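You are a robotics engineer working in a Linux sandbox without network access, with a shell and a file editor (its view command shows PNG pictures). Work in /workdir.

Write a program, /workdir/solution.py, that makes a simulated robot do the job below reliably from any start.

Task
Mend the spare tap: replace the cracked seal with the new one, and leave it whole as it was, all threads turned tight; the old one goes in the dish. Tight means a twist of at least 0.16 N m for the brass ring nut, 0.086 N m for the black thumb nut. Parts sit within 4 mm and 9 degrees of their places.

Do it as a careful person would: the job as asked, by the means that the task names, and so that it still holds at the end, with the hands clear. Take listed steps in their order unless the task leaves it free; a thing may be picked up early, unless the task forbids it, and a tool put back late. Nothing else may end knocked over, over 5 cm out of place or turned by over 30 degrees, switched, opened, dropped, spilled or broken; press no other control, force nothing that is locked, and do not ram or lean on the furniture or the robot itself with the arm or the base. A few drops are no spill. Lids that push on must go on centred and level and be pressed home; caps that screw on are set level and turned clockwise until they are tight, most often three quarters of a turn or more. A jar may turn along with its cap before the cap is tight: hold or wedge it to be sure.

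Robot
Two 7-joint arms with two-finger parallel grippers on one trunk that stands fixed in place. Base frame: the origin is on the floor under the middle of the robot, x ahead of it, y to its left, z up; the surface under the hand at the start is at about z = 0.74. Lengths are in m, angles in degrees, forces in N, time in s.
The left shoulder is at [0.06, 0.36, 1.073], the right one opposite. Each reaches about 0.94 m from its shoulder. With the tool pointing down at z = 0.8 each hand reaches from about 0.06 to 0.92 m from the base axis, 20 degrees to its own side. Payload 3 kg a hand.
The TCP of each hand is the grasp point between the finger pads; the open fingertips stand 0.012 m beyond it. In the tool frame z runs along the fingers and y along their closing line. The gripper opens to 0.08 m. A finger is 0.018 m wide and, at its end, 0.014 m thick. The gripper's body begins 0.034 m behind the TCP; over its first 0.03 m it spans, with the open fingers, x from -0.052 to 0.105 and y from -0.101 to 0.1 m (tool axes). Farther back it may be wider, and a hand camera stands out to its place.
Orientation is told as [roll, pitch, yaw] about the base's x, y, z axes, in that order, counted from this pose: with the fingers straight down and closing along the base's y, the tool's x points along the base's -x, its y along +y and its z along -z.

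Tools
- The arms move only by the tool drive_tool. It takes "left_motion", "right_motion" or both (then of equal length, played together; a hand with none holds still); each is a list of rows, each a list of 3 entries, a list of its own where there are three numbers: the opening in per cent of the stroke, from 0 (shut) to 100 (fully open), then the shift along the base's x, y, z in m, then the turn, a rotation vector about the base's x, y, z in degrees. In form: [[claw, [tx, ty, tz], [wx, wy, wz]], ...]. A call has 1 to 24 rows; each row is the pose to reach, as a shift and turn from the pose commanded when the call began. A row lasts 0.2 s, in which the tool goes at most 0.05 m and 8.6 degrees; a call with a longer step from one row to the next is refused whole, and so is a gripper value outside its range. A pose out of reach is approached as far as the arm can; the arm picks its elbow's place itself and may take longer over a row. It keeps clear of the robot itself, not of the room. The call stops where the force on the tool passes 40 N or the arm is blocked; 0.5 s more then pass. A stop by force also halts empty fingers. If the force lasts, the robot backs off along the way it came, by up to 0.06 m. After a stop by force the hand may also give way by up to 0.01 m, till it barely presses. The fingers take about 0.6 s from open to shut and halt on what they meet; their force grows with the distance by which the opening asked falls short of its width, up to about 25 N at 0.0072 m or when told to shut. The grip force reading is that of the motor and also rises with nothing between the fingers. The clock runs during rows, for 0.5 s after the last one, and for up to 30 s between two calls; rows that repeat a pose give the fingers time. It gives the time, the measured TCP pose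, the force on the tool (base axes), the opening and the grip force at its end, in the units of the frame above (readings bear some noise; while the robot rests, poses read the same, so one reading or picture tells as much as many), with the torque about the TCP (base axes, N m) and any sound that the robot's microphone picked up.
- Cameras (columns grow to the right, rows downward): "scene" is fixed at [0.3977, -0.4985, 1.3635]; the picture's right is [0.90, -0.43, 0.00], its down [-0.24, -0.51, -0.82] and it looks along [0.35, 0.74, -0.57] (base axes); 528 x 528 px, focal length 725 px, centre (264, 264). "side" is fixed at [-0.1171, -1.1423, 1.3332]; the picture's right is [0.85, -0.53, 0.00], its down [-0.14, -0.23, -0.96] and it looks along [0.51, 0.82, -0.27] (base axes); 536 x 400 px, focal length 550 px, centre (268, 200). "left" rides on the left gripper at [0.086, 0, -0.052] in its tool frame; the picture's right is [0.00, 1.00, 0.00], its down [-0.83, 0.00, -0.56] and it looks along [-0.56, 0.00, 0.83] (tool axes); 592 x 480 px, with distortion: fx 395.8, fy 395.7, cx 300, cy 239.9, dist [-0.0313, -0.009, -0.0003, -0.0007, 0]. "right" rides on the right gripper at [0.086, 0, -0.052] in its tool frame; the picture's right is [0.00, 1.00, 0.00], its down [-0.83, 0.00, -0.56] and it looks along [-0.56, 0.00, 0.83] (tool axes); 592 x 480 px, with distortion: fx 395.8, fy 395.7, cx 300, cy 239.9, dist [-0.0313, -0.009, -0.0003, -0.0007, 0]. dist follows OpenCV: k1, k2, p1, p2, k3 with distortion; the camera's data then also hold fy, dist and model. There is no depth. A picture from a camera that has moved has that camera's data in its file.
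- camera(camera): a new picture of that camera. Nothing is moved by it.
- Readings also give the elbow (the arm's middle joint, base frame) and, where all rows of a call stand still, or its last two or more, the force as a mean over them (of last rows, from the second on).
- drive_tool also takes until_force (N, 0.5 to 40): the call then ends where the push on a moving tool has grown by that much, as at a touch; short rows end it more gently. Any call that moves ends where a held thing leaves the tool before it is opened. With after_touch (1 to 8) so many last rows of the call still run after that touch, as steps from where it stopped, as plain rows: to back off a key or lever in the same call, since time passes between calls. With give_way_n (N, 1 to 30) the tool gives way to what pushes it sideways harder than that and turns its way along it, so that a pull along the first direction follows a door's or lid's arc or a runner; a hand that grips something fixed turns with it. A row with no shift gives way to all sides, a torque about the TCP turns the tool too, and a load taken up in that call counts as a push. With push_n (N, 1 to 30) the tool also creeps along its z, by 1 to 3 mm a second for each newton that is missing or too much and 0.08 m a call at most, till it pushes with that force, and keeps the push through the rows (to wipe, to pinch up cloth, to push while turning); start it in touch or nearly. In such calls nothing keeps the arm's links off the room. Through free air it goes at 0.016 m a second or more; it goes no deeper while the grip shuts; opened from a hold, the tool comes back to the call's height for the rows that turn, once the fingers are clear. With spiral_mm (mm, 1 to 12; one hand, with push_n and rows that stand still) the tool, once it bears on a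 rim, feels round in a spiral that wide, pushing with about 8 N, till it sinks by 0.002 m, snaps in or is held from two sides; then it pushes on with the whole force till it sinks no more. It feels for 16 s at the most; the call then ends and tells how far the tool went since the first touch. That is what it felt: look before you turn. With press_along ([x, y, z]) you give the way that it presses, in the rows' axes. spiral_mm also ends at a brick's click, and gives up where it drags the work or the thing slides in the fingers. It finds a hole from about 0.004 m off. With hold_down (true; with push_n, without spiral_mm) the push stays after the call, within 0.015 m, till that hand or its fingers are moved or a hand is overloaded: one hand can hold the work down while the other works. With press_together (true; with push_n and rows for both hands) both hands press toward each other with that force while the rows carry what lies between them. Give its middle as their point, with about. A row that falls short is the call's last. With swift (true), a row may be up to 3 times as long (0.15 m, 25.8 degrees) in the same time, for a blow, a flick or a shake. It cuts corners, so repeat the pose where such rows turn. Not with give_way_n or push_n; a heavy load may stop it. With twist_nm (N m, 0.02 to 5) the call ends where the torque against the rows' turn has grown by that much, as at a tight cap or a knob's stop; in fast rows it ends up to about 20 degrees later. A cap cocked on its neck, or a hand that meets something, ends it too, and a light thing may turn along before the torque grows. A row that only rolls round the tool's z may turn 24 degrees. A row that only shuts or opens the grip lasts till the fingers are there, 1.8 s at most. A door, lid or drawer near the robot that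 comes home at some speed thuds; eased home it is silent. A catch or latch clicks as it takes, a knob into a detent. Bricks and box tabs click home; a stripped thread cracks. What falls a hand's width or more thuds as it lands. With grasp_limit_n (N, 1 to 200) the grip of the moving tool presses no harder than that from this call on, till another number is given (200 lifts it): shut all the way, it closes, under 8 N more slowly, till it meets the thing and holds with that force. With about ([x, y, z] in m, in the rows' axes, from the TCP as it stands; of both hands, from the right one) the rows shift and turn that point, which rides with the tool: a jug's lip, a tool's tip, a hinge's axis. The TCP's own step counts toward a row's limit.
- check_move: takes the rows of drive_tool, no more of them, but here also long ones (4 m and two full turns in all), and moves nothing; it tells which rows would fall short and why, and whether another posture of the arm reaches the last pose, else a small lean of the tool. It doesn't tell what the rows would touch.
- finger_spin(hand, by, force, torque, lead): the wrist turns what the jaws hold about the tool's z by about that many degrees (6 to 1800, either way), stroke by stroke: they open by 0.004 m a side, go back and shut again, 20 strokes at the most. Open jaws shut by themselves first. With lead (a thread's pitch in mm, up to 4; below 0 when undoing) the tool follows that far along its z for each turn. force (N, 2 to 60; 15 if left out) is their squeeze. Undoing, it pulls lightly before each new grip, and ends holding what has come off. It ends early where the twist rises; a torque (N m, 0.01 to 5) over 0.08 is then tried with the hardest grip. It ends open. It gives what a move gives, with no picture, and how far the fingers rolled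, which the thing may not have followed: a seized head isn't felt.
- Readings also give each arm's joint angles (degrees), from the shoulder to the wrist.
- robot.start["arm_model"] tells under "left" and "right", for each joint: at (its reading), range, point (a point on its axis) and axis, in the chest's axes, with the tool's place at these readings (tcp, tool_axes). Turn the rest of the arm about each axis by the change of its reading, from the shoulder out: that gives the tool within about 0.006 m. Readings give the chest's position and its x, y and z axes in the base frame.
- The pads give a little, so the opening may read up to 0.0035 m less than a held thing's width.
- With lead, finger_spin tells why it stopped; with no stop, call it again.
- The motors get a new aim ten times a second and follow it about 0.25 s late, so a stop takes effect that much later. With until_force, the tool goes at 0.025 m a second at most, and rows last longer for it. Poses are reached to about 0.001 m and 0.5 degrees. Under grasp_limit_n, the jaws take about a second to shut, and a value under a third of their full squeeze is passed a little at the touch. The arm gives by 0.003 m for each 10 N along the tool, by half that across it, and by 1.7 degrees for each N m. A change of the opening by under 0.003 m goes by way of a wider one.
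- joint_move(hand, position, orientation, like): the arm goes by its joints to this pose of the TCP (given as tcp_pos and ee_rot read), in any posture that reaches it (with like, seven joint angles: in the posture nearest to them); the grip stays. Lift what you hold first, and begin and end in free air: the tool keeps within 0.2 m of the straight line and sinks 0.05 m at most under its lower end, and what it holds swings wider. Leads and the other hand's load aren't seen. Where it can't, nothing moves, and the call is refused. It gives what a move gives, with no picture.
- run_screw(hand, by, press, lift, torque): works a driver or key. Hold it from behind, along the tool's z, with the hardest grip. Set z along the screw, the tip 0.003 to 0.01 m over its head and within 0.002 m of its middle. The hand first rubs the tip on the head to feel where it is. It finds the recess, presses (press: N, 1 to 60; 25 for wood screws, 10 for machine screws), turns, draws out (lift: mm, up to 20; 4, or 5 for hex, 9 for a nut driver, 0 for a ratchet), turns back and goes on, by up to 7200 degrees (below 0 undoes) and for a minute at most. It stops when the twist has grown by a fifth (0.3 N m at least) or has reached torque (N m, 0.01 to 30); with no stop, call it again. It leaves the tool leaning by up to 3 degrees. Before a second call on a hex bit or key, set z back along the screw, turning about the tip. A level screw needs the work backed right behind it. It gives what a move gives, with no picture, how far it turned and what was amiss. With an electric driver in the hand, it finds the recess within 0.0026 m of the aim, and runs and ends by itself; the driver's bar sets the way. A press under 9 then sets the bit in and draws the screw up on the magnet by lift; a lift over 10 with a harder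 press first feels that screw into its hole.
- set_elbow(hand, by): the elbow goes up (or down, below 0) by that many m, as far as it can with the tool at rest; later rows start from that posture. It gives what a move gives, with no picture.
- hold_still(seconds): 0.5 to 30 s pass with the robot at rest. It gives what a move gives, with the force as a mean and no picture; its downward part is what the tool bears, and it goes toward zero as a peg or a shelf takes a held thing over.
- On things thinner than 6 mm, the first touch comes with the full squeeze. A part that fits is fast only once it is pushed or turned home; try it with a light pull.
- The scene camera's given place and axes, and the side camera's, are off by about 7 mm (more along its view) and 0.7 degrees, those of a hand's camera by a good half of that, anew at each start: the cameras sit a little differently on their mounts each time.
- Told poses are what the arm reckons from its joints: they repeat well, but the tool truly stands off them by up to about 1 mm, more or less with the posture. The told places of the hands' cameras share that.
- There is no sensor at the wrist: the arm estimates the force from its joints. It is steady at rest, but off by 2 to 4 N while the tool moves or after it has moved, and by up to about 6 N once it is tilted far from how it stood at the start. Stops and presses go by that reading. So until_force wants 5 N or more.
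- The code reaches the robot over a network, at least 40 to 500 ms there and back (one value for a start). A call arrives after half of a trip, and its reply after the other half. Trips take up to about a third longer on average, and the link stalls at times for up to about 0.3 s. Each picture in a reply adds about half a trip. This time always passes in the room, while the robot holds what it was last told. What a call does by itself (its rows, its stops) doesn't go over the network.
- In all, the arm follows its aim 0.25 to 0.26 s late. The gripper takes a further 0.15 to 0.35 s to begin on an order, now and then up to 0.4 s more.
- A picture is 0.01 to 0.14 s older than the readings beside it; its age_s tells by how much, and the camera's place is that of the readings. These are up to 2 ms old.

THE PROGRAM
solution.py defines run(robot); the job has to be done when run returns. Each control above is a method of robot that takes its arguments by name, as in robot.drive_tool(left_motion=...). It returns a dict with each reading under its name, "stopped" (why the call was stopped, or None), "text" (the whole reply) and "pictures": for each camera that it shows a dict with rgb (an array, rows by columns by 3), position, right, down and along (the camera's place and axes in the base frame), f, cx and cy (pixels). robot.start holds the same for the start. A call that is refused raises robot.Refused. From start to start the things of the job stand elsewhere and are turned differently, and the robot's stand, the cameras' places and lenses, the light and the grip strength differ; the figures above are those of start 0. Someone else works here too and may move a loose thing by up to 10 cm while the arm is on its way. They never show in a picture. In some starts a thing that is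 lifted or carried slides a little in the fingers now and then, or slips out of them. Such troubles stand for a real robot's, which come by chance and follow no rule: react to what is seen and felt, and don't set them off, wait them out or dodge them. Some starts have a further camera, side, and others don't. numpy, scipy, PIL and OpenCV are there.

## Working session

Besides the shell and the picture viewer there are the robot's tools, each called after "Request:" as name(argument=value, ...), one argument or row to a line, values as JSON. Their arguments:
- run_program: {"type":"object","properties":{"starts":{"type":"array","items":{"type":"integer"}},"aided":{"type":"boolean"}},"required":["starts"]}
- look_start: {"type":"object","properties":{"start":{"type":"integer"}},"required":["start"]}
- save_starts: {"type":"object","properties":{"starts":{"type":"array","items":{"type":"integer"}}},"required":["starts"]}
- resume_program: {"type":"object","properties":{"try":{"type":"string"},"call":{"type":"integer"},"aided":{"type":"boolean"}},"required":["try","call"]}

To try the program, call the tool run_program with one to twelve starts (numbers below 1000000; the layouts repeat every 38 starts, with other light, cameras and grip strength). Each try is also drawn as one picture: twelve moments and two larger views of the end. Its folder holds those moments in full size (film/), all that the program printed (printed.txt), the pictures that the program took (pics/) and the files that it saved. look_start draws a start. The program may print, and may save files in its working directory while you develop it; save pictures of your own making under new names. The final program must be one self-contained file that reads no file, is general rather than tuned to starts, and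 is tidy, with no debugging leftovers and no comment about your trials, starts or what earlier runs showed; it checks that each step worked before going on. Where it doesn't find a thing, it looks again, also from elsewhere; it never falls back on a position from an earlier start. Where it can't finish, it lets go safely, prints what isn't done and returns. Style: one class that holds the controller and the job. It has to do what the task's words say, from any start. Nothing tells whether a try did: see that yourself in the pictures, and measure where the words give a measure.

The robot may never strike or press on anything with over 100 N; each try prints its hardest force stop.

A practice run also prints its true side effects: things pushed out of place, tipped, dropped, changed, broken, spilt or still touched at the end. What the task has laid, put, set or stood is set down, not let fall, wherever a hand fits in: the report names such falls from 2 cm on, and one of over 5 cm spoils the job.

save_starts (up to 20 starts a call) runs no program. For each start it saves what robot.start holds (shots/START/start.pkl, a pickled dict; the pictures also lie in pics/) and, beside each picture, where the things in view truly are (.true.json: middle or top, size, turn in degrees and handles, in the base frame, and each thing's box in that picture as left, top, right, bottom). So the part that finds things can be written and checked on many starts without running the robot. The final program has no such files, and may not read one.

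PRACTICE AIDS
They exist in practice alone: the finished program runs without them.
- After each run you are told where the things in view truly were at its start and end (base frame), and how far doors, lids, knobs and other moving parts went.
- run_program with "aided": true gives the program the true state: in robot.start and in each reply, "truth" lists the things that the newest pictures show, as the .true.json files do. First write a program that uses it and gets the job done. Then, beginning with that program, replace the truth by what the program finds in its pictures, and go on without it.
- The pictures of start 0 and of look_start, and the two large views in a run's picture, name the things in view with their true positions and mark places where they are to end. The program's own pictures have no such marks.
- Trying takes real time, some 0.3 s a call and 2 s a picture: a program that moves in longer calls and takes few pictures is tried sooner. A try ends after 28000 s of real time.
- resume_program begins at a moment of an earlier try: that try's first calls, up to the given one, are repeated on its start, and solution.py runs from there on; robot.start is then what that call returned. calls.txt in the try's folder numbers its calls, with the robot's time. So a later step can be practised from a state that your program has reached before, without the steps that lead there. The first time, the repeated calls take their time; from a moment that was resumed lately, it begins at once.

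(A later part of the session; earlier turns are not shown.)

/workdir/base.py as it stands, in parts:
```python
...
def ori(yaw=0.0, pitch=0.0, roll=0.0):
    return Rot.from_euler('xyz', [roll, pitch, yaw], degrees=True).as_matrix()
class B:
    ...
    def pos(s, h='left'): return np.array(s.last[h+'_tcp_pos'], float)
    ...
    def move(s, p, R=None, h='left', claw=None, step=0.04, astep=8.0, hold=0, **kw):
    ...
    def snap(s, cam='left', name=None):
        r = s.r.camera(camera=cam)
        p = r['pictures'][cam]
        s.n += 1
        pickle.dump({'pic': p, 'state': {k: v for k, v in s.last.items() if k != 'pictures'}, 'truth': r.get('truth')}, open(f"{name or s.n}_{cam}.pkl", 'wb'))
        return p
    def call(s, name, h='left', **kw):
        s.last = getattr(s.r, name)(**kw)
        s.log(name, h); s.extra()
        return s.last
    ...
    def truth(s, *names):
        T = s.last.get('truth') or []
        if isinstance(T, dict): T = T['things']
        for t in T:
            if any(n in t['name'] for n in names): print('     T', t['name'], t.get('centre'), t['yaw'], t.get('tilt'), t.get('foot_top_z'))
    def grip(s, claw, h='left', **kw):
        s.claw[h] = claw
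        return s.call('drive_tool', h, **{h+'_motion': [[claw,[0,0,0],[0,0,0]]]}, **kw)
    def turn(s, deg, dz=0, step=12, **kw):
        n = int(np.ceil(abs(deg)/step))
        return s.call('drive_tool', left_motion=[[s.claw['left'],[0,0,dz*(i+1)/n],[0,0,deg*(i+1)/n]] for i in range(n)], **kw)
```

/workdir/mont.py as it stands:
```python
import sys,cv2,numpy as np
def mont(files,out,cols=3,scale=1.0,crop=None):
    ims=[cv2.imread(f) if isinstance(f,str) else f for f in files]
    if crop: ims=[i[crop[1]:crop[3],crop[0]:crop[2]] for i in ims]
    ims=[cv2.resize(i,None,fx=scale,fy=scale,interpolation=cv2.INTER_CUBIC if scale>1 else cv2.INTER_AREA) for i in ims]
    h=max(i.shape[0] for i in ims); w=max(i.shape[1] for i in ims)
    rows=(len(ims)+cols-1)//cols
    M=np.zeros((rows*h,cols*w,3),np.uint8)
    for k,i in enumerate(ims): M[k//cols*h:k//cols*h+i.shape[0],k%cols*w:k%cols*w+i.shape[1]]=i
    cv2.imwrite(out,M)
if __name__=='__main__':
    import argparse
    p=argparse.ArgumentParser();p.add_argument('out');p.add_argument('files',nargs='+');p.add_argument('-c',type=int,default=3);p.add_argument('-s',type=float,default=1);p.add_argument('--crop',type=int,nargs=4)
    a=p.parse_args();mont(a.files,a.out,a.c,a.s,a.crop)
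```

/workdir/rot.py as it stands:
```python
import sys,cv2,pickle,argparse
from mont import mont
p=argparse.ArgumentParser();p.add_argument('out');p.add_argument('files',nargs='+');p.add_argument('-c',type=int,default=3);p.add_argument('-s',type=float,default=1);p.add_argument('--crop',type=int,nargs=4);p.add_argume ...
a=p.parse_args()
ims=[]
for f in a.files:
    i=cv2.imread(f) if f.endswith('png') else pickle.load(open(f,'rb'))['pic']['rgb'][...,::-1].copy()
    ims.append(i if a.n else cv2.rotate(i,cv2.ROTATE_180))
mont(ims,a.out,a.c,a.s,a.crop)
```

Request:
run_program(
  starts=[1],
  aided=true,
)

```text
start 1: the program ran to its end; ended at 122 s after 25 calls; force stops 0; side effects: none; picture: runs/006_start1/film.png
truly, at the start (base frame, m): new seal middle [0.685, 0.039, 0.744], turned -109.0 degrees; swivel spout middle [0.759, 0.063, 0.814], turned -125.0 degrees; chrome handle middle [0.761, 0.115, 0.858], turned -90.0 degrees; brass ring nut middle [0.795, 0.115, 0.832], turned -90.0 degrees; chrome dome middle [0.795, 0.115, 0.845], turned -90.0 degrees; black thumb nut middle [0.795, 0.115, 0.871], turned -90.0 degrees; cracked seal middle [0.795, 0.115, 0.775], turned -90.0 degrees; dish inside top [0.705, 0.261, 0.744], turned -68.0 degrees; short siphon middle [0.76, -0.17, 0.827], turned -90.0 degrees; air valve middle [0.64, -0.19, 0.756], turned -90.0 degrees; wooden valve holder middle [0.64, -0.19, 0.748], turned -90.0 degrees; pump chamber middle [0.725, -0.27, 0.764], turned -90.0 degrees; neck gasket middle [0.635, -0.285, 0.747], turned -90.0 degrees; wooden siphon holder middle [0.76, -0.17, 0.77], turned -90.0 degrees; dish middle [0.705, 0.261, 0.751], turned -68.0 degrees; small pump flask middle [0.76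, -0.423, 0.817], turned -90.0 degrees
truly, at the end (base frame, m): new seal middle [0.685, 0.039, 0.744], turned -109.0 degrees; swivel spout middle [0.759, 0.063, 0.814], turned -125.0 degrees; chrome handle middle [0.761, 0.115, 0.857], turned -89.0 degrees; brass ring nut middle [0.795, 0.115, 0.832], turned -90.0 degrees; chrome dome middle [0.795, 0.115, 0.845], turned -90.0 degrees; black thumb nut middle [0.795, 0.115, 0.874], turned 160.0 degrees; cracked seal middle [0.795, 0.115, 0.775], turned -90.0 degrees; dish inside top [0.705, 0.261, 0.744], turned -68.0 degrees; short siphon middle [0.76, -0.17, 0.827], turned -90.0 degrees; tap leaflet middle [0.95, 0.245, 0.883], turned -93.0 degrees; dish middle [0.705, 0.261, 0.751], turned -68.0 degrees; wooden siphon holder middle [0.76, -0.17, 0.77], turned -90.0 degrees; pump chamber middle [0.725, -0.27, 0.764], turned -90.0 degrees; flask leaflet middle [0.957, -0.245, 0.883], turned -90.0 degrees
 63.0, -11.2] stop=None
     T black thumb nut [0.795, 0.115, 0.871] -30.0 0 [0.864, 0.878]
[15.1] drive_tool: p=[0.7962, 0.1152, 0.8787] r=[0.1, -0.3, -9.8] F=[8.0, 0.2, 1.8] T=[-0.14, 0.16, 0.15] w=0.0199 gf=21.8 q=[19.7, 55.4, -2.1, 61.4, 1.8, 63.0, 8.0] stop=None
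     T black thumb nut [0.795, 0.115, 0.871] -10.0 0 [0.864, 0.878]
[16.2] drive_tool: p=[0.7962, 0.1154, 0.8788] r=[0.0, -0.2, 10.2] F=[9.3, -0.8, 1.8] T=[0.31, -0.24, 0.12] w=0.0199 gf=22.0 q=[21.6, 55.6, -5.3, 61.2, 4.8, 63.3, 26.7] stop=None
     T black thumb nut [0.795, 0.115, 0.871] 10.0 0 [0.864, 0.878]
[17.2] drive_tool: p=[0.7962, 0.1155, 0.8787] r=[-0.1, -0.1, 29.8] F=[7.7, -0.6, 3.2] T=[0.03, -0.14, 0.13] w=0.0199 gf=22.0 q=[23.3, 55.8, -8.3, 61.1, 7.6, 63.5, 45.1] stop=None
     T black thumb nut [0.795, 0.115, 0.871] 30.0 0 [0.864, 0.878]
[18.3] drive_tool: p=[0.796, 0.1157, 0.8788] r=[-0.1, 0.1, 50.1] F=[3.3, 0.4, 2.2] T=[0.15, -0.22, 0.08] w=0.0199 gf=21.8 q=[25.1, 56.0, -11.4, 61.1, 10.6, 63.7, 64.1] stop=None
     T black thumb nut [0.795, 0.115, 0.871] 50.0 0 [0.864, 0.878]
[19.4] drive_tool: p=[0.7958, 0.1158, 0.8788] r=[-0.1, -0.1, 70.0] F=[7.3, 1.0, 0.8] T=[0.16, 0.07, 0.01] w=0.0199 gf=21.5 q=[27.0, 56.3, -14.5, 61.2, 13.3, 63.9, 83.0] stop=None
     T black thumb nut [0.795, 0.115, 0.871] 70.0 0 [0.864, 0.878]
     T black thumb nut [0.795, 0.115, 0.871] 70.0 0 [0.864, 0.878]
[21.7] drive_tool: p=[0.7958, 0.1158, 0.8788] r=[-0.1, -0.1, 69.9] F=[0.6, 0.1, 1.0] T=[0.19, -0.07, 0.03] w=0.0359 gf=0.0 q=[27.0, 56.3, -14.5, 61.2, 13.3, 63.9, 82.8] stop=None
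[23.5] drive_tool: p=[0.7946, 0.1147, 0.8786] r=[0.4, 0.0, -0.2] F=[1.2, 1.1, 1.4] T=[0.06, -0.03, 0.12] w=0.0359 gf=0.0 q=[20.4, 55.5, -3.0, 61.3, 2.4, 63.5, 17.4] stop=None
[25.0] drive_tool: p=[0.7947, 0.1153, 0.8786] r=[0.4, 0.0, 0.1] F=[-1.1, 4.1, 2.5] T=[0.07, -0.15, 0.12] w=0.0201 gf=22.8 q=[20.4, 55.4, -3.1, 61.3, 2.4, 63.4, 17.6] stop=None
[57.9] finger_spin: p=[0.7952, 0.1154, 0.8794] r=[0.1, 0.5, 0.1] F=[-0.3, 1.1, 2.4] T=[0.03, -0.24, 0.03] w=0.0321 gf=0.1 q=[18.9, 55.8, -0.8, 60.3, 0.9, 64.4, 18.1] stop=None
    >> ['fingers rolled: -360.0', 'strokes: 4']
     T black thumb nut [0.795, 0.115, 0.872] 70.0 0 [0.865, 0.879]
[121.2] finger_spin: p=[0.7958, 0.1149, 0.8819] r=[0.5, 0.0, 90.3] F=[1.3, 0.3, 1.5] T=[0.03, 0.04, 0.2] w=0.0321 gf=0.1 q=[26.1, 56.5, -13.2, 59.9, 12.2, 65.3, 103.8] stop=None
    >> ['fingers rolled: -810.0', 'strokes: 6']
     T black thumb nut [0.795, 0.115, 0.874] 160.0 0 [0.867, 0.881]
```

```bash
cd /workdir; R=runs/006_start1; head -14 $R/printed.txt | cut -c1-170; tail -9 $R/calls.txt; ls $R;  python3 rot.py v/a.png $R/1_right.pkl $R/2_left.pkl $R/3_left.pkl $R/7_right.pkl -c 2 -s 1.3
```

```text
[1.6] move: p=[0.5195, -0.2498, 1.0002] r=[0.1, -0.1, -0.1] F=[0.1, -0.1, -0.3] T=[0.0, 0.0, 0.07] w=0.0801 gf=0.1 q=[11.4, -7.6, 2.0, 138.6, 0.4, 48.8, 13.2] stop=None
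[4.3] move: p=[0.7006, -0.0405, 0.9305] r=[-0.3, -40.0, 60.2] F=[-2.5, -1.9, -0.7] T=[0.02, -0.26, 0.15] w=0.0801 gf=0.0 q=[-1.6, 33.5, 31.4, 109.0, 38.6, 11.6, -75.5] st
[7.3] move: p=[0.7952, 0.1153, 0.9299] r=[-0.2, 0.1, -90.1] F=[1.3, 1.2, 1.8] T=[0.04, 0.25, 0.05] w=0.0355 gf=0.1 q=[12.1, 52.7, 10.9, 59.2, -9.4, 69.1, -67.9] stop=None
[9.2] move: p=[0.7946, 0.1145, 0.878] r=[0.0, 0.2, -90.0] F=[-0.5, -0.6, 2.5] T=[0.29, -0.17, 0.25] w=0.0355 gf=0.0 q=[12.2, 55.9, 10.5, 61.2, -9.9, 63.7, -67.4] stop=Non
[10.7] drive_tool: p=[0.7958, 0.1147, 0.8784] r=[0.3, -0.3, -89.9] F=[4.0, -0.6, 1.8] T=[0.01, -0.1, 0.19] w=0.0199 gf=22.1 q=[11.9, 55.7, 10.7, 61.6, -9.7, 63.1, -67.5] 
     T black thumb nut [0.795, 0.115, 0.871] -90.0 0 [0.864, 0.878]
[11.9] drive_tool: p=[0.7961, 0.1147, 0.8784] r=[0.3, -0.1, -69.8] F=[3.1, -0.8, 2.0] T=[0.09, -0.26, 0.2] w=0.0199 gf=22.3 q=[14.0, 55.6, 7.4, 61.5, -7.0, 63.0, -48.5] s
     T black thumb nut [0.795, 0.115, 0.871] -70.0 0 [0.864, 0.878]
[13.0] drive_tool: p=[0.7963, 0.1148, 0.8785] r=[0.4, -0.2, -50.0] F=[8.8, -1.4, 1.2] T=[0.19, 0.08, 0.13] w=0.0199 gf=22.0 q=[16.0, 55.3, 4.2, 61.6, -4.1, 62.8, -29.8] s
     T black thumb nut [0.795, 0.115, 0.871] -50.0 0 [0.864, 0.878]
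[14.1] drive_tool: p=[0.7962, 0.1149, 0.8786] r=[0.1, -0.2, -30.1] F=[7.7, 0.0, 2.3] T=[0.08, -0.06, -0.03] w=0.0199 gf=21.9 q=[17.8, 55.4, 1.1, 61.4, -1.1, 63.0, -11.2] 
     T black thumb nut [0.795, 0.115, 0.871] -30.0 0 [0.864, 0.878]
[15.1] drive_tool: p=[0.7962, 0.1152, 0.8787] r=[0.1, -0.3, -9.8] F=[8.0, 0.2, 1.8] T=[-0.14, 0.16, 0.15] w=0.0199 gf=21.8 q=[19.7, 55.4, -2.1, 61.4, 1.8, 63.0, 8.0] stop
     T black thumb nut [0.795, 0.115, 0.871] -10.0 0 [0.864, 0.878]
17 21.7 s drive_tool
18 23.5 s drive_tool
19 25.0 s drive_tool
20 57.9 s finger_spin
21 58.0 s camera
22 58.2 s camera
23 121.2 s finger_spin
24 121.3 s camera
25 121.5 s camera
1_right.pkl
2_left.pkl
3_left.pkl
4_left.pkl
5_right.pkl
6_left.pkl
7_right.pkl
calls.txt
film
film.png
pics
printed.txt
solution.py
```

View /workdir/v/a.png

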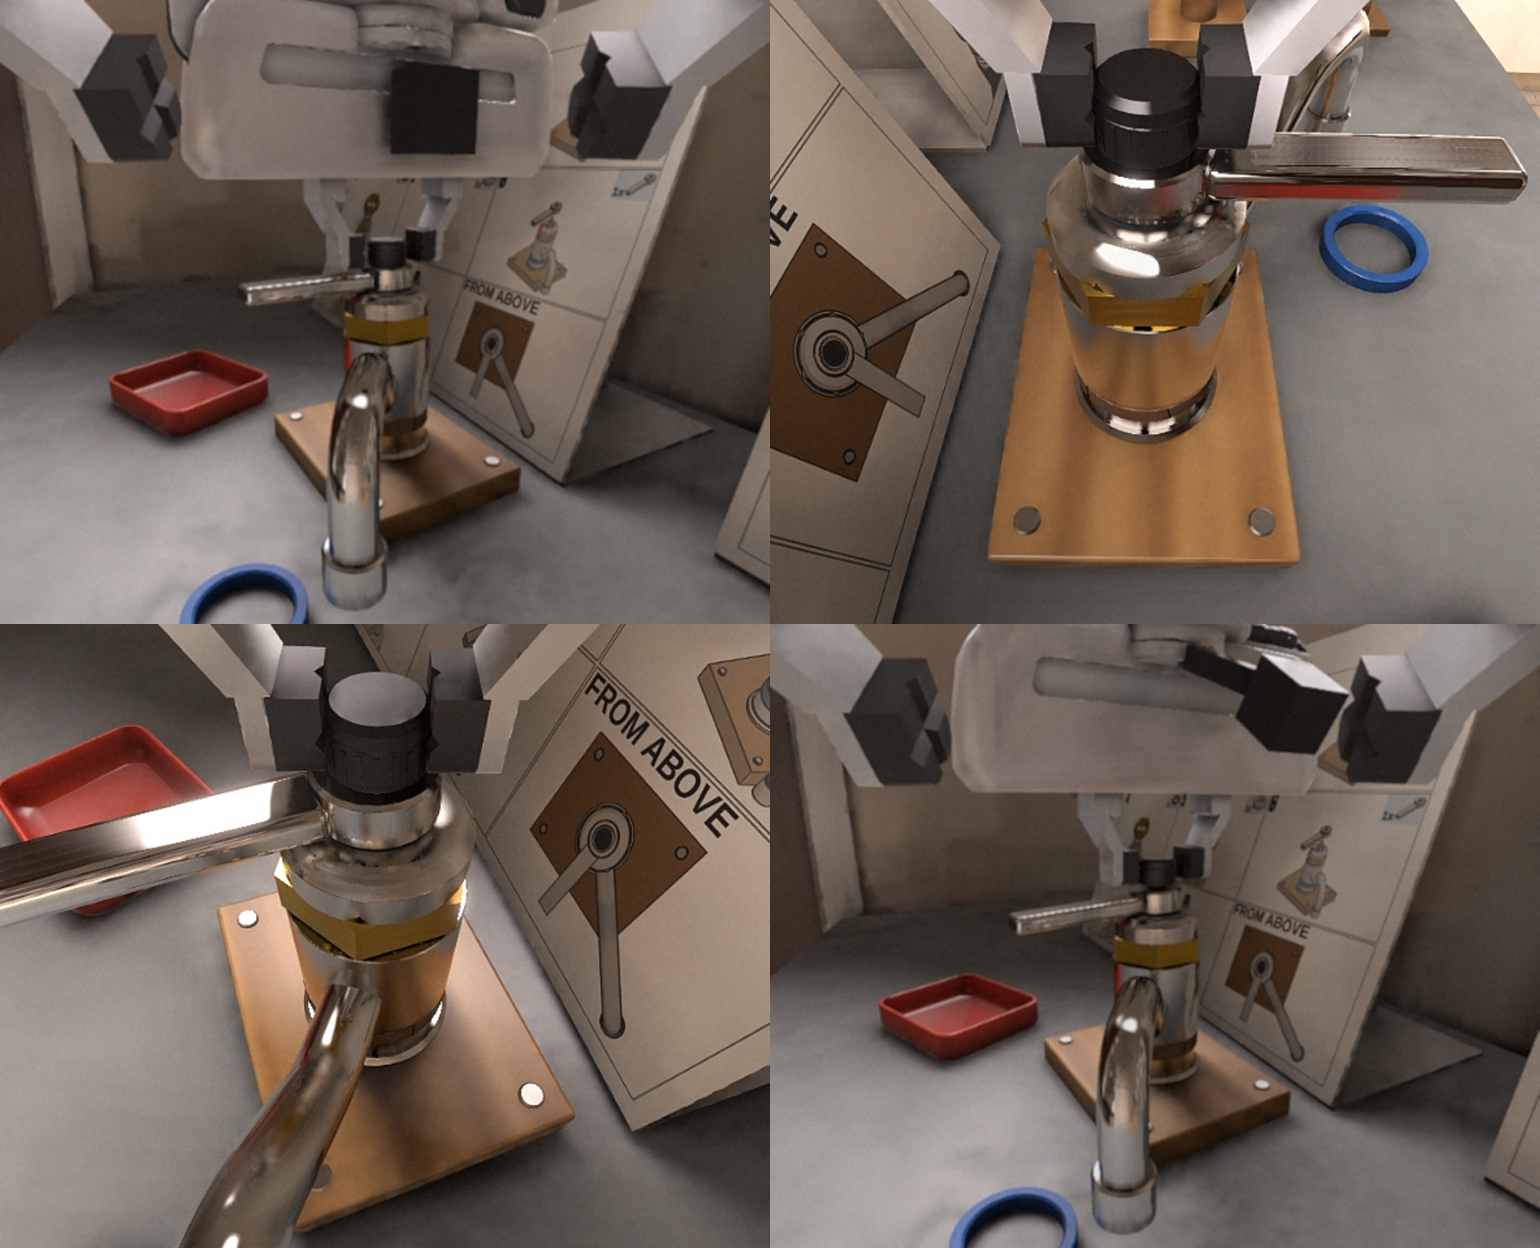

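```bash
cd /workdir; cat > e4.py <<'E'
def run(robot):
    b = B(robot)
    b.call('finger_spin', hand='left', by=-1000, lead=-1.0); b.truth('thumb')
    b.snap(); b.snap('right')
    if b.last['left_grip_width']>0.025:
        b.call('finger_spin', hand='left', by=-1000, lead=-1.0); b.truth('thumb')
    b.claw['left']=0
    b.move(b.pos()+[0,0,0.025], step=0.005); b.snap(); b.snap('right'); b.truth('thumb')
E
cat base.py e4.py > solution.py
```

```text
(no output)
```

Request:
resume_program(
  try="runs/006_start1",
  call=25,
  aided=true,
)

```text
start 1: the program ran to its end; ended at 197 s after 6 calls; force stops 0; side effects: mt thumb is still touched; picture: runs/007_start1/film.png
truly, at the start (base frame, m): new seal middle [0.685, 0.039, 0.744], turned -109.0 degrees; swivel spout middle [0.759, 0.063, 0.814], turned -125.0 degrees; chrome handle middle [0.761, 0.115, 0.858], turned -90.0 degrees; brass ring nut middle [0.795, 0.115, 0.832], turned -90.0 degrees; chrome dome middle [0.795, 0.115, 0.845], turned -90.0 degrees; black thumb nut middle [0.795, 0.115, 0.871], turned -90.0 degrees; cracked seal middle [0.795, 0.115, 0.775], turned -90.0 degrees; dish inside top [0.705, 0.261, 0.744], turned -68.0 degrees; short siphon middle [0.76, -0.17, 0.827], turned -90.0 degrees; air valve middle [0.64, -0.19, 0.756], turned -90.0 degrees; wooden valve holder middle [0.64, -0.19, 0.748], turned -90.0 degrees; pump chamber middle [0.725, -0.27, 0.764], turned -90.0 degrees; neck gasket middle [0.635, -0.285, 0.747], turned -90.0 degrees; wooden siphon holder middle [0.76, -0.17, 0.77], turned -90.0 degrees; dish middle [0.705, 0.261, 0.751], turned -68.0 degrees; small pump flask middle [0.76, -0.423, 0.817], turned -90.0 degrees
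truly, at the end (base frame, m): new seal middle [0.685, 0.039, 0.744], turned -109.0 degrees; swivel spout middle [0.759, 0.063, 0.814], turned -125.0 degrees; chrome handle middle [0.761, 0.115, 0.857], turned -89.0 degrees; brass ring nut middle [0.795, 0.115, 0.832], turned -90.0 degrees; chrome dome middle [0.795, 0.115, 0.845], turned -90.0 degrees; black thumb nut middle [0.795, 0.115, 0.906], turned -18.0 degrees; cracked seal middle [0.795, 0.115, 0.775], turned -90.0 degrees; dish inside top [0.705, 0.261, 0.744], turned -68.0 degrees; short siphon middle [0.76, -0.17, 0.827], turned -90.0 degrees; tap leaflet middle [0.95, 0.245, 0.883], turned -93.0 degrees; wooden siphon holder middle [0.76, -0.17, 0.77], turned -90.0 degrees; dish middle [0.705, 0.261, 0.751], turned -68.0 degrees; pump chamber middle [0.725, -0.27, 0.764], turned -90.0 degrees; flask leaflet middle [0.957, -0.245, 0.883], turned -90.0 degrees
[194.1] finger_spin: p=[0.7957, 0.1147, 0.8897] r=[0.5, -0.1, 90.1] F=[0.0, -0.1, 2.6] T=[0.01, 0.01, 0.0] w=0.0201 gf=12.2 q=[26.0, 56.0, -13.0, 59.7, 11.8, 66.0, 103.8] stop=it has come off its thread and is still held
    >> ['fingers rolled: -900.0', 'strokes: 6', 'stopped: it has come off its thread and is still held']
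     T black thumb nut [0.795, 0.115, 0.881] -18.0 1 [0.874, 0.888]
[196.5] move: p=[0.7956, 0.1152, 0.9151] r=[0.5, -0.2, 90.1] F=[0.9, 0.2, 1.4] T=[0.16, 0.03, -0.04] w=0.0199 gf=21.6 q=[26.0, 54.2, -13.2, 59.0, 11.5, 68.4, 103.9] stop=None
     T black thumb nut [0.795, 0.115, 0.906] -18.0 1 [0.899, 0.913]
```

```bash
cd /workdir; cat > e5.py <<'E'
def run(robot):
    b = B(robot); b.claw['left']=0
    A=np.array([0.795,0.115])
    def put(xy,z,R,op):
        b.move([*b.pos()[:2],0.93], step=0.02)
        b.move([*xy,0.93],R); b.move([*xy,z+0.008],R); b.move([*xy,z-0.003],R,step=0.004,until_force=5)
        b.grip(op); b.move([*xy,0.93],R)
    b.move([0.795,0.115,0.93], ori(0,0))
    put([0.62,0.13],0.754,ori(0,0),45)
    b.move([*A,0.92], ori(0,0), claw=60); b.snap(); b.snap('right')
    b.move([*A,0.865], ori(0,0), step=0.01); b.grip(0); b.snap()
    b.move([*A,0.895], ori(0,0), step=0.004); b.snap(); b.snap('right'); b.truth('handle')
    put([0.72,0.38],0.753,ori(0,0),60); b.truth('handle')
    b.move([*A,0.92], ori(0,0), claw=85); b.snap(); b.snap('right')
    b.move([*A,0.851], ori(0,0), step=0.01); b.grip(0); b.snap()
    b.move([*A,0.895], ori(0,0), step=0.004); b.snap(); b.snap('right'); b.truth('dome')
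    put([0.80,0.38],0.753,ori(0,0),85); b.truth('dome')
    b.move([*A,0.92], ori(-90,0), claw=85); b.snap(); b.snap('right')
    b.move([*A,0.840], ori(-90,0), step=0.01, until_force=8); b.grip(0); b.snap(); b.snap('right')
    for k in range(3):
        b.turn(20); b.truth('ring nut')
    b.grip(85)
    b.call('finger_spin', hand='left', by=-1000, lead=-1.5); b.truth('ring nut')
    b.snap(); b.snap('right')
E
cat base.py e5.py > solution.py
```

```text
(no output)
```

Request:
resume_program(
  try="runs/007_start1",
  call=31,
  aided=true,
)

```text
start 1: the program ran to its end; ended at 328 s after 51 calls; force stops 0; side effects: none; picture: runs/008_start1/film.png
truly, at the start (base frame, m): new seal middle [0.685, 0.039, 0.744], turned -109.0 degrees; swivel spout middle [0.759, 0.063, 0.814], turned -125.0 degrees; chrome handle middle [0.761, 0.115, 0.858], turned -90.0 degrees; brass ring nut middle [0.795, 0.115, 0.832], turned -90.0 degrees; chrome dome middle [0.795, 0.115, 0.845], turned -90.0 degrees; black thumb nut middle [0.795, 0.115, 0.871], turned -90.0 degrees; cracked seal middle [0.795, 0.115, 0.775], turned -90.0 degrees; dish inside top [0.705, 0.261, 0.744], turned -68.0 degrees; short siphon middle [0.76, -0.17, 0.827], turned -90.0 degrees; air valve middle [0.64, -0.19, 0.756], turned -90.0 degrees; wooden valve holder middle [0.64, -0.19, 0.748], turned -90.0 degrees; pump chamber middle [0.725, -0.27, 0.764], turned -90.0 degrees; neck gasket middle [0.635, -0.285, 0.747], turned -90.0 degrees; wooden siphon holder middle [0.76, -0.17, 0.77], turned -90.0 degrees; dish middle [0.705, 0.261, 0.751], turned -68.0 degrees; small pump flask middle [0.76, -0.423, 0.817], turned -90.0 degrees
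truly, at the end (base frame, m): new seal middle [0.685, 0.039, 0.744], turned -109.0 degrees; swivel spout middle [0.759, 0.063, 0.814], turned -125.0 degrees; chrome handle middle [0.686, 0.38, 0.746], turned -90.0 degrees; brass ring nut middle [0.795, 0.115, 0.836], turned 89.0 degrees; chrome dome middle [0.8, 0.38, 0.746], turned -90.0 degrees; black thumb nut middle [0.619, 0.13, 0.747], turned -108.0 degrees; cracked seal middle [0.795, 0.115, 0.775], turned -90.0 degrees; dish inside top [0.705, 0.261, 0.744], turned -68.0 degrees; short siphon middle [0.76, -0.17, 0.827], turned -90.0 degrees; tap leaflet middle [0.95, 0.245, 0.883], turned -93.0 degrees; dish middle [0.705, 0.261, 0.751], turned -68.0 degrees; wooden siphon holder middle [0.76, -0.17, 0.77], turned -90.0 degrees; pump chamber middle [0.725, -0.27, 0.764], turned -90.0 degrees; flask leaflet middle [0.957, -0.245, 0.883], turned -90.0 degrees
 0.8, 47.7, -1.9] stop=None
[243.6] move: p=[0.8009, 0.3804, 0.7535] r=[0.0, -0.1, 0.1] F=[0.5, 0.8, 1.4] T=[0.07, 0.02, 0.15] w=0.0462 gf=22.2 q=[-1.1, 59.9, -0.6, 72.9, 0.7, 47.1, -1.9] stop=stopped in row 3 (left hand): the force on the tool changed by as much as was asked; the commanded pose now lies on the row's line, as far along as the tool got
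[244.8] drive_tool: p=[0.7999, 0.3801, 0.7535] r=[0.0, -0.1, 0.1] F=[0.3, 0.7, 1.5] T=[0.11, 0.05, -0.02] w=0.0682 gf=0.2 q=[-1.1, 59.6, -0.6, 73.3, 0.7, 46.9, -1.8] stop=None
[246.4] move: p=[0.8003, 0.3808, 0.9299] r=[0.0, -0.1, 0.1] F=[1.0, -0.2, 2.3] T=[0.05, 0.11, 0.19] w=0.0682 gf=0.0 q=[-1.0, 42.8, -0.8, 75.8, 0.5, 61.2, -1.8] stop=None
     T chrome dome [0.8, 0.38, 0.746] -90.0 0 [0.74, 0.752]
[249.5] move: p=[0.7948, 0.1149, 0.9194] r=[0.1, 0.2, -90.4] F=[0.0, 0.9, 2.3] T=[-0.09, -0.11, 0.06] w=0.0682 gf=0.1 q=[8.9, 53.6, 16.3, 60.3, -14.3, 67.9, -66.1] stop=None
[253.8] move: p=[0.7945, 0.115, 0.8404] r=[0.1, 0.1, -89.7] F=[-0.5, -0.8, 2.5] T=[0.22, -0.11, 0.33] w=0.0682 gf=0.0 q=[9.4, 59.6, 15.2, 61.2, -15.1, 60.9, -65.1] stop=None
[255.6] drive_tool: p=[0.7957, 0.1151, 0.8407] r=[0.1, 0.0, -89.7] F=[4.6, -0.6, 2.3] T=[0.16, -0.04, 0.4] w=0.0513 gf=21.8 q=[9.4, 59.7, 15.2, 60.9, -15.0, 61.0, -65.2] stop=None
[257.1] drive_tool: p=[0.7958, 0.1151, 0.8408] r=[0.1, -0.1, -70.0] F=[5.4, -0.1, 3.1] T=[0.07, -0.1, -0.13] w=0.0513 gf=21.6 q=[11.1, 59.3, 12.1, 61.0, -11.9, 60.6, -46.7] stop=None
     T brass ring nut [0.795, 0.115, 0.832] -70.0 0 [0.826, 0.838]
[258.1] drive_tool: p=[0.7959, 0.1151, 0.8409] r=[0.0, -0.2, -49.7] F=[6.3, -0.3, 1.9] T=[0.31, 0.11, 0.07] w=0.0513 gf=22.3 q=[13.1, 58.9, 8.9, 61.2, -8.6, 60.2, -27.7] stop=None
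     T brass ring nut [0.795, 0.115, 0.832] -50.0 0 [0.826, 0.838]
[259.2] drive_tool: p=[0.796, 0.1152, 0.841] r=[-0.1, -0.4, -29.9] F=[5.7, -0.4, 0.6] T=[0.13, 0.1, 0.05] w=0.0513 gf=22.3 q=[14.9, 58.6, 5.7, 61.5, -5.4, 59.8, -9.3] stop=None
     T brass ring nut [0.795, 0.115, 0.832] -30.0 0 [0.826, 0.838]
[260.7] drive_tool: p=[0.796, 0.1151, 0.8411] r=[-0.1, -0.4, -29.9] F=[1.8, -0.2, 0.6] T=[0.12, 0.04, 0.1] w=0.0683 gf=0.0 q=[15.0, 58.7, 5.6, 61.4, -5.4, 59.9, -9.3] stop=None
[327.1] finger_spin: p=[0.7956, 0.1149, 0.8444] r=[-0.8, 0.2, 90.2] F=[0.8, 0.2, 1.0] T=[0.25, -0.08, 0.15] w=0.0656 gf=0.0 q=[26.7, 58.5, -13.6, 62.4, 13.3, 59.6, 103.1] stop=None
    >> ['fingers rolled: -840.0', 'strokes: 6']
     T brass ring nut [0.795, 0.115, 0.836] 89.0 0 [0.83, 0.842]
```

```bash
cd /workdir; R=runs/008_start1; head -32 $R/printed.txt | cut -c1-120; tail -2 $R/calls.txt; ls $R | tr '\n' ' ';  python3 rot.py v/a.png $R/1_left.pkl $R/3_left.pkl $R/4_left.pkl $R/6_left.pkl $R/9_left.pkl $R/11_left.pkl $R/12_right.pkl $R/13_left.pkl $R/14_right.pkl -c 3 -s 1.1
```

```text
[200.2] move: p=[0.7954, 0.115, 0.9308] r=[0.0, -0.1, 0.3] F=[0.7, 0.2, 2.2] T=[0.16, -0.09, 0.16] w=0.0199 gf=21.3 q=[1
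[201.0] move: p=[0.7951, 0.1151, 0.9288] r=[0.0, -0.1, 0.3] F=[0.8, 1.0, 2.1] T=[-0.02, -0.17, 0.23] w=0.0199 gf=21.6 q=
[202.7] move: p=[0.6199, 0.13, 0.9297] r=[0.2, 0.1, -0.2] F=[1.5, 0.1, 1.2] T=[0.09, 0.04, 0.12] w=0.0199 gf=21.8 q=[20.
[204.3] move: p=[0.6203, 0.1298, 0.7634] r=[-0.1, -0.3, -0.1] F=[0.3, 0.0, 1.4] T=[0.06, -0.1, 0.01] w=0.0199 gf=21.8 q=
[205.8] move: p=[0.6203, 0.1297, 0.7555] r=[-0.1, 0.0, 0.0] F=[1.2, -0.1, 1.8] T=[0.01, -0.12, 0.13] w=0.0199 gf=21.2 q=
[206.9] drive_tool: p=[0.6202, 0.1297, 0.7555] r=[-0.1, 0.0, 0.0] F=[0.7, 0.0, 1.9] T=[0.02, -0.13, 0.13] w=0.0359 gf=0.
[208.5] move: p=[0.6201, 0.1306, 0.9295] r=[-0.2, 0.0, 0.0] F=[1.3, 0.3, 1.1] T=[0.06, -0.04, 0.05] w=0.0359 gf=0.1 q=[1
[210.4] move: p=[0.7951, 0.1152, 0.9203] r=[0.3, 0.3, 0.1] F=[-0.1, 1.6, 1.5] T=[-0.06, -0.06, 0.11] w=0.0479 gf=0.1 q=[
[212.7] move: p=[0.7945, 0.1148, 0.8646] r=[-0.1, -0.3, 0.1] F=[0.6, 0.5, 2.8] T=[0.04, -0.1, 0.2] w=0.0479 gf=0.0 q=[17
[214.4] drive_tool: p=[0.7945, 0.1151, 0.8649] r=[-0.1, -0.4, 0.1] F=[1.0, 0.6, 2.8] T=[0.2, -0.12, 0.21] w=0.0274 gf=22
[216.9] move: p=[0.7955, 0.1145, 0.8955] r=[-0.2, 0.1, 0.1] F=[1.1, -1.0, -0.3] T=[0.24, 0.02, -0.06] w=0.0274 gf=22.0 q
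     T chrome handle [0.762, 0.114, 0.888] -89.0 2 [0.88, 0.895]
[218.6] move: p=[0.795, 0.1147, 0.9298] r=[0.1, 0.5, 0.1] F=[0.3, 0.1, 1.0] T=[0.19, -0.11, -0.01] w=0.0274 gf=22.0 q=[1
[220.7] move: p=[0.7202, 0.3791, 0.9304] r=[-0.2, 0.1, -0.1] F=[1.1, -1.7, 0.6] T=[0.32, 0.03, 0.16] w=0.0274 gf=21.5 q=
[222.3] move: p=[0.7204, 0.3806, 0.7619] r=[0.0, -0.4, -0.1] F=[-0.1, 1.1, 0.5] T=[-0.2, -0.18, 0.11] w=0.0274 gf=21.9 q
[223.8] move: p=[0.7198, 0.3805, 0.7535] r=[0.0, -0.1, -0.1] F=[-0.5, -0.1, 1.3] T=[0.25, -0.09, 0.16] w=0.0274 gf=22.3 
[225.1] drive_tool: p=[0.7198, 0.3805, 0.7535] r=[0.0, -0.1, -0.1] F=[-0.3, -0.6, 1.1] T=[0.25, -0.02, 0.17] w=0.0483 gf
[226.9] move: p=[0.7196, 0.3795, 0.9302] r=[0.0, -0.2, -0.1] F=[0.1, -0.8, 2.4] T=[0.25, 0.06, 0.23] w=0.0483 gf=0.0 q=[
     T chrome handle [0.686, 0.38, 0.746] -90.0 0 [0.74, 0.752]
[228.9] move: p=[0.7949, 0.1161, 0.9208] r=[0.3, 0.1, 0.2] F=[1.4, 1.7, 2.7] T=[-0.1, 0.04, 0.07] w=0.0683 gf=0.1 q=[17.
[231.5] move: p=[0.7952, 0.1142, 0.8504] r=[0.1, 0.1, 0.1] F=[-0.3, 1.7, 1.9] T=[-0.04, -0.13, 0.3] w=0.0683 gf=0.0 q=[1
[233.2] drive_tool: p=[0.7951, 0.1152, 0.8498] r=[0.0, 0.1, 0.2] F=[-1.0, 4.1, 1.9] T=[0.01, -0.1, 0.28] w=0.0462 gf=21.
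[236.5] move: p=[0.7953, 0.1138, 0.8957] r=[0.0, 0.0, -0.3] F=[0.1, 0.2, 0.7] T=[-0.02, -0.15, -0.11] w=0.0462 gf=22.2 q
     T chrome dome [0.795, 0.114, 0.89] -90.0 0 [0.884, 0.897]
[238.1] move: p=[0.7954, 0.1139, 0.9297] r=[0.0, 0.0, -0.3] F=[0.0, 1.5, 1.1] T=[-0.02, -0.2, -0.06] w=0.0462 gf=21.6 q=
[240.1] move: p=[0.8, 0.3796, 0.9291] r=[-0.2, 0.1, 0.0] F=[-0.2, -0.3, 3.2] T=[-0.19, -0.09, 0.42] w=0.0462 gf=21.9 q=[
[241.9] move: p=[0.7998, 0.3798, 0.7614] r=[-0.1, 0.1, 0.1] F=[-0.8, 0.4, 1.1] T=[0.1, -0.24, 0.23] w=0.0462 gf=22.0 q=[
[243.6] move: p=[0.8009, 0.3804, 0.7535] r=[0.0, -0.1, 0.1] F=[0.5, 0.8, 1.4] T=[0.07, 0.02, 0.15] w=0.0462 gf=22.2 q=[-
[244.8] drive_tool: p=[0.7999, 0.3801, 0.7535] r=[0.0, -0.1, 0.1] F=[0.3, 0.7, 1.5] T=[0.11, 0.05, -0.02] w=0.0682 gf=0.
[246.4] move: p=[0.8003, 0.3808, 0.9299] r=[0.0, -0.1, 0.1] F=[1.0, -0.2, 2.3] T=[0.05, 0.11, 0.19] w=0.0682 gf=0.0 q=[-
     T chrome dome [0.8, 0.38, 0.746] -90.0 0 [0.74, 0.752]
[249.5] move: p=[0.7948, 0.1149, 0.9194] r=[0.1, 0.2, -90.4] F=[0.0, 0.9, 2.3] T=[-0.09, -0.11, 0.06] w=0.0682 gf=0.1 q=
81 327.2 s camera
82 327.5 s camera
10_right.pkl 11_left.pkl 12_right.pkl 13_left.pkl 14_right.pkl 15_left.pkl 16_right.pkl 1_left.pkl 2_right.pkl 3_left.pkl 4_left.pkl 5_right.pkl 6_left.pkl 7_right.pkl 8_left.pkl 9_left.pkl calls.txt film film.png pics printed.txt solution.py 
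```

View /workdir/v/a.png

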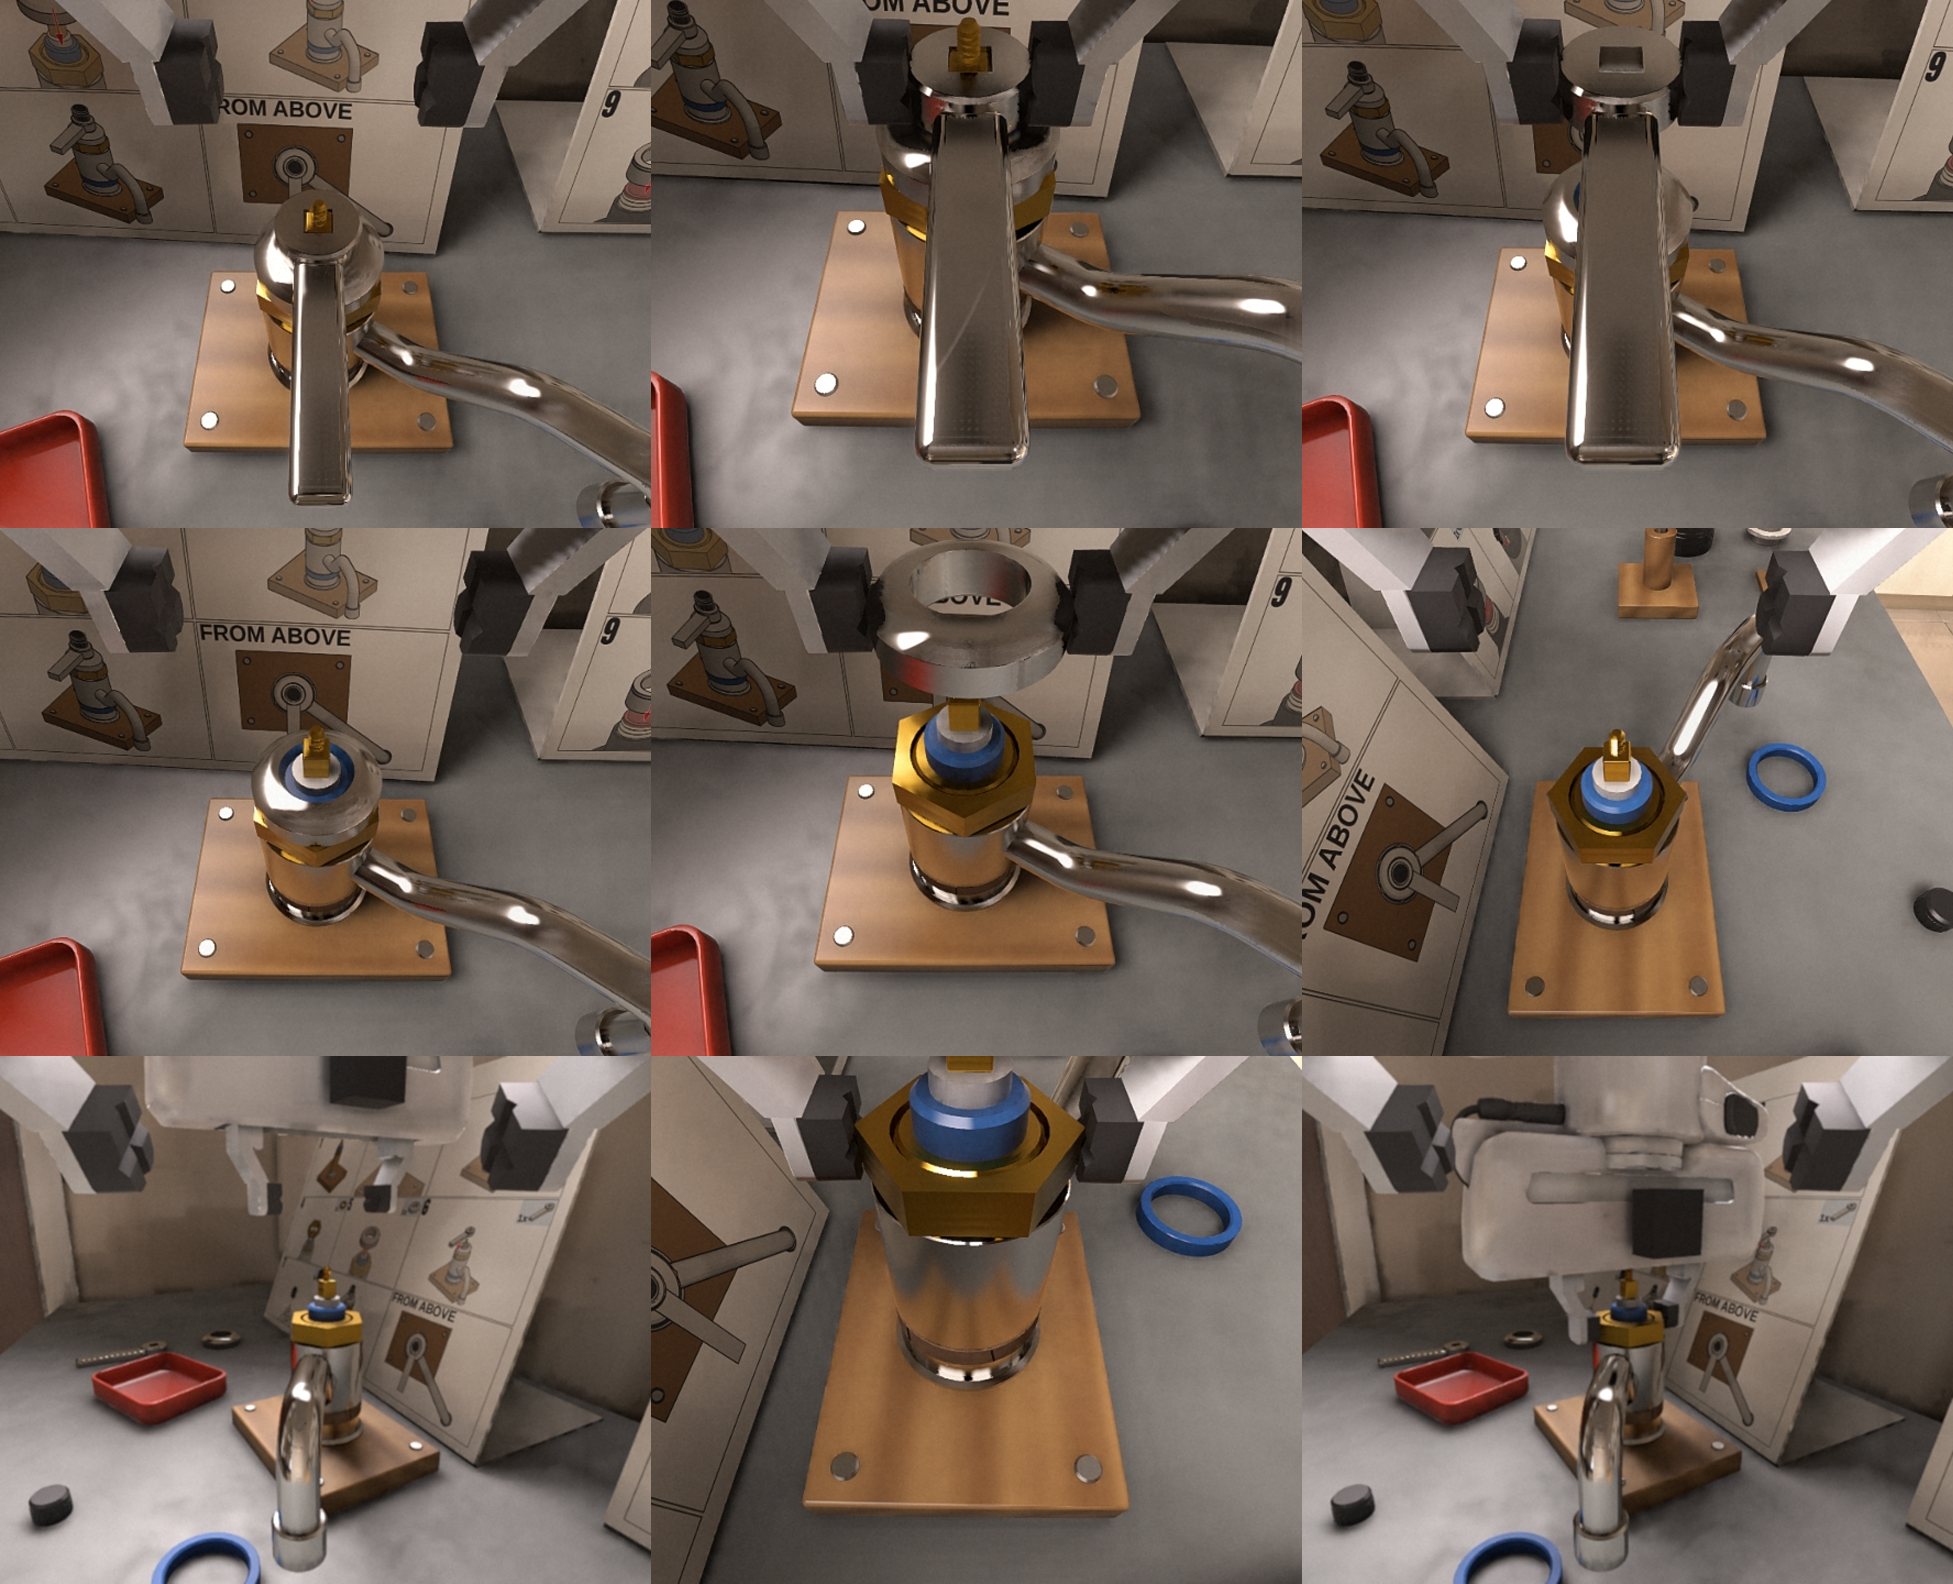

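```bash
cd /workdir; cat >> base.py <<'E'
    def put(b,xy,z,R,op):
        b.move([*b.pos()[:2],0.93], step=0.02)
        b.move([*xy,0.93],R); b.move([*xy,z+0.008],R); b.move([*xy,z-0.003],R,step=0.004,until_force=5)
        b.grip(op); b.move([*xy,0.93],R)
E
cat > e6.py <<'E'
def run(robot):
    b = B(robot)
    A=np.array([0.795,0.115])
    for k in range(3):
        b.call('finger_spin', hand='left', by=-1000, lead=-1.5); b.truth('ring nut')
        if b.last['stopped']: break
    b.claw['left']=0
    b.move([*A,0.895], step=0.004); b.snap(); b.snap('right'); b.truth('ring nut')
    b.move([*A,0.93], ori(0,0))
    b.put([0.63,0.22-0.03],0.754,ori(0,0),80); b.truth('ring nut')
    b.move([0.6,-0.2,1.0], ori(0,0), h='right')
    b.move([*A,0.92], ori(0,0), claw=100); b.snap()
    b.move([0.76,0.06,0.95], ori(-35,0)); b.snap()
    c=np.array([0.795-0.574*0.06,0.115-0.819*0.06,0])
    d=np.array([0.819,-0.574,0])
    b.move(c-d*0.11+[0,0,0.875], ori(-35,-45)); b.snap()
    b.move([0.68,0.115,0.95], ori(0,-20))
E
cat base.py e6.py > solution.py
```

```text
(no output)
```

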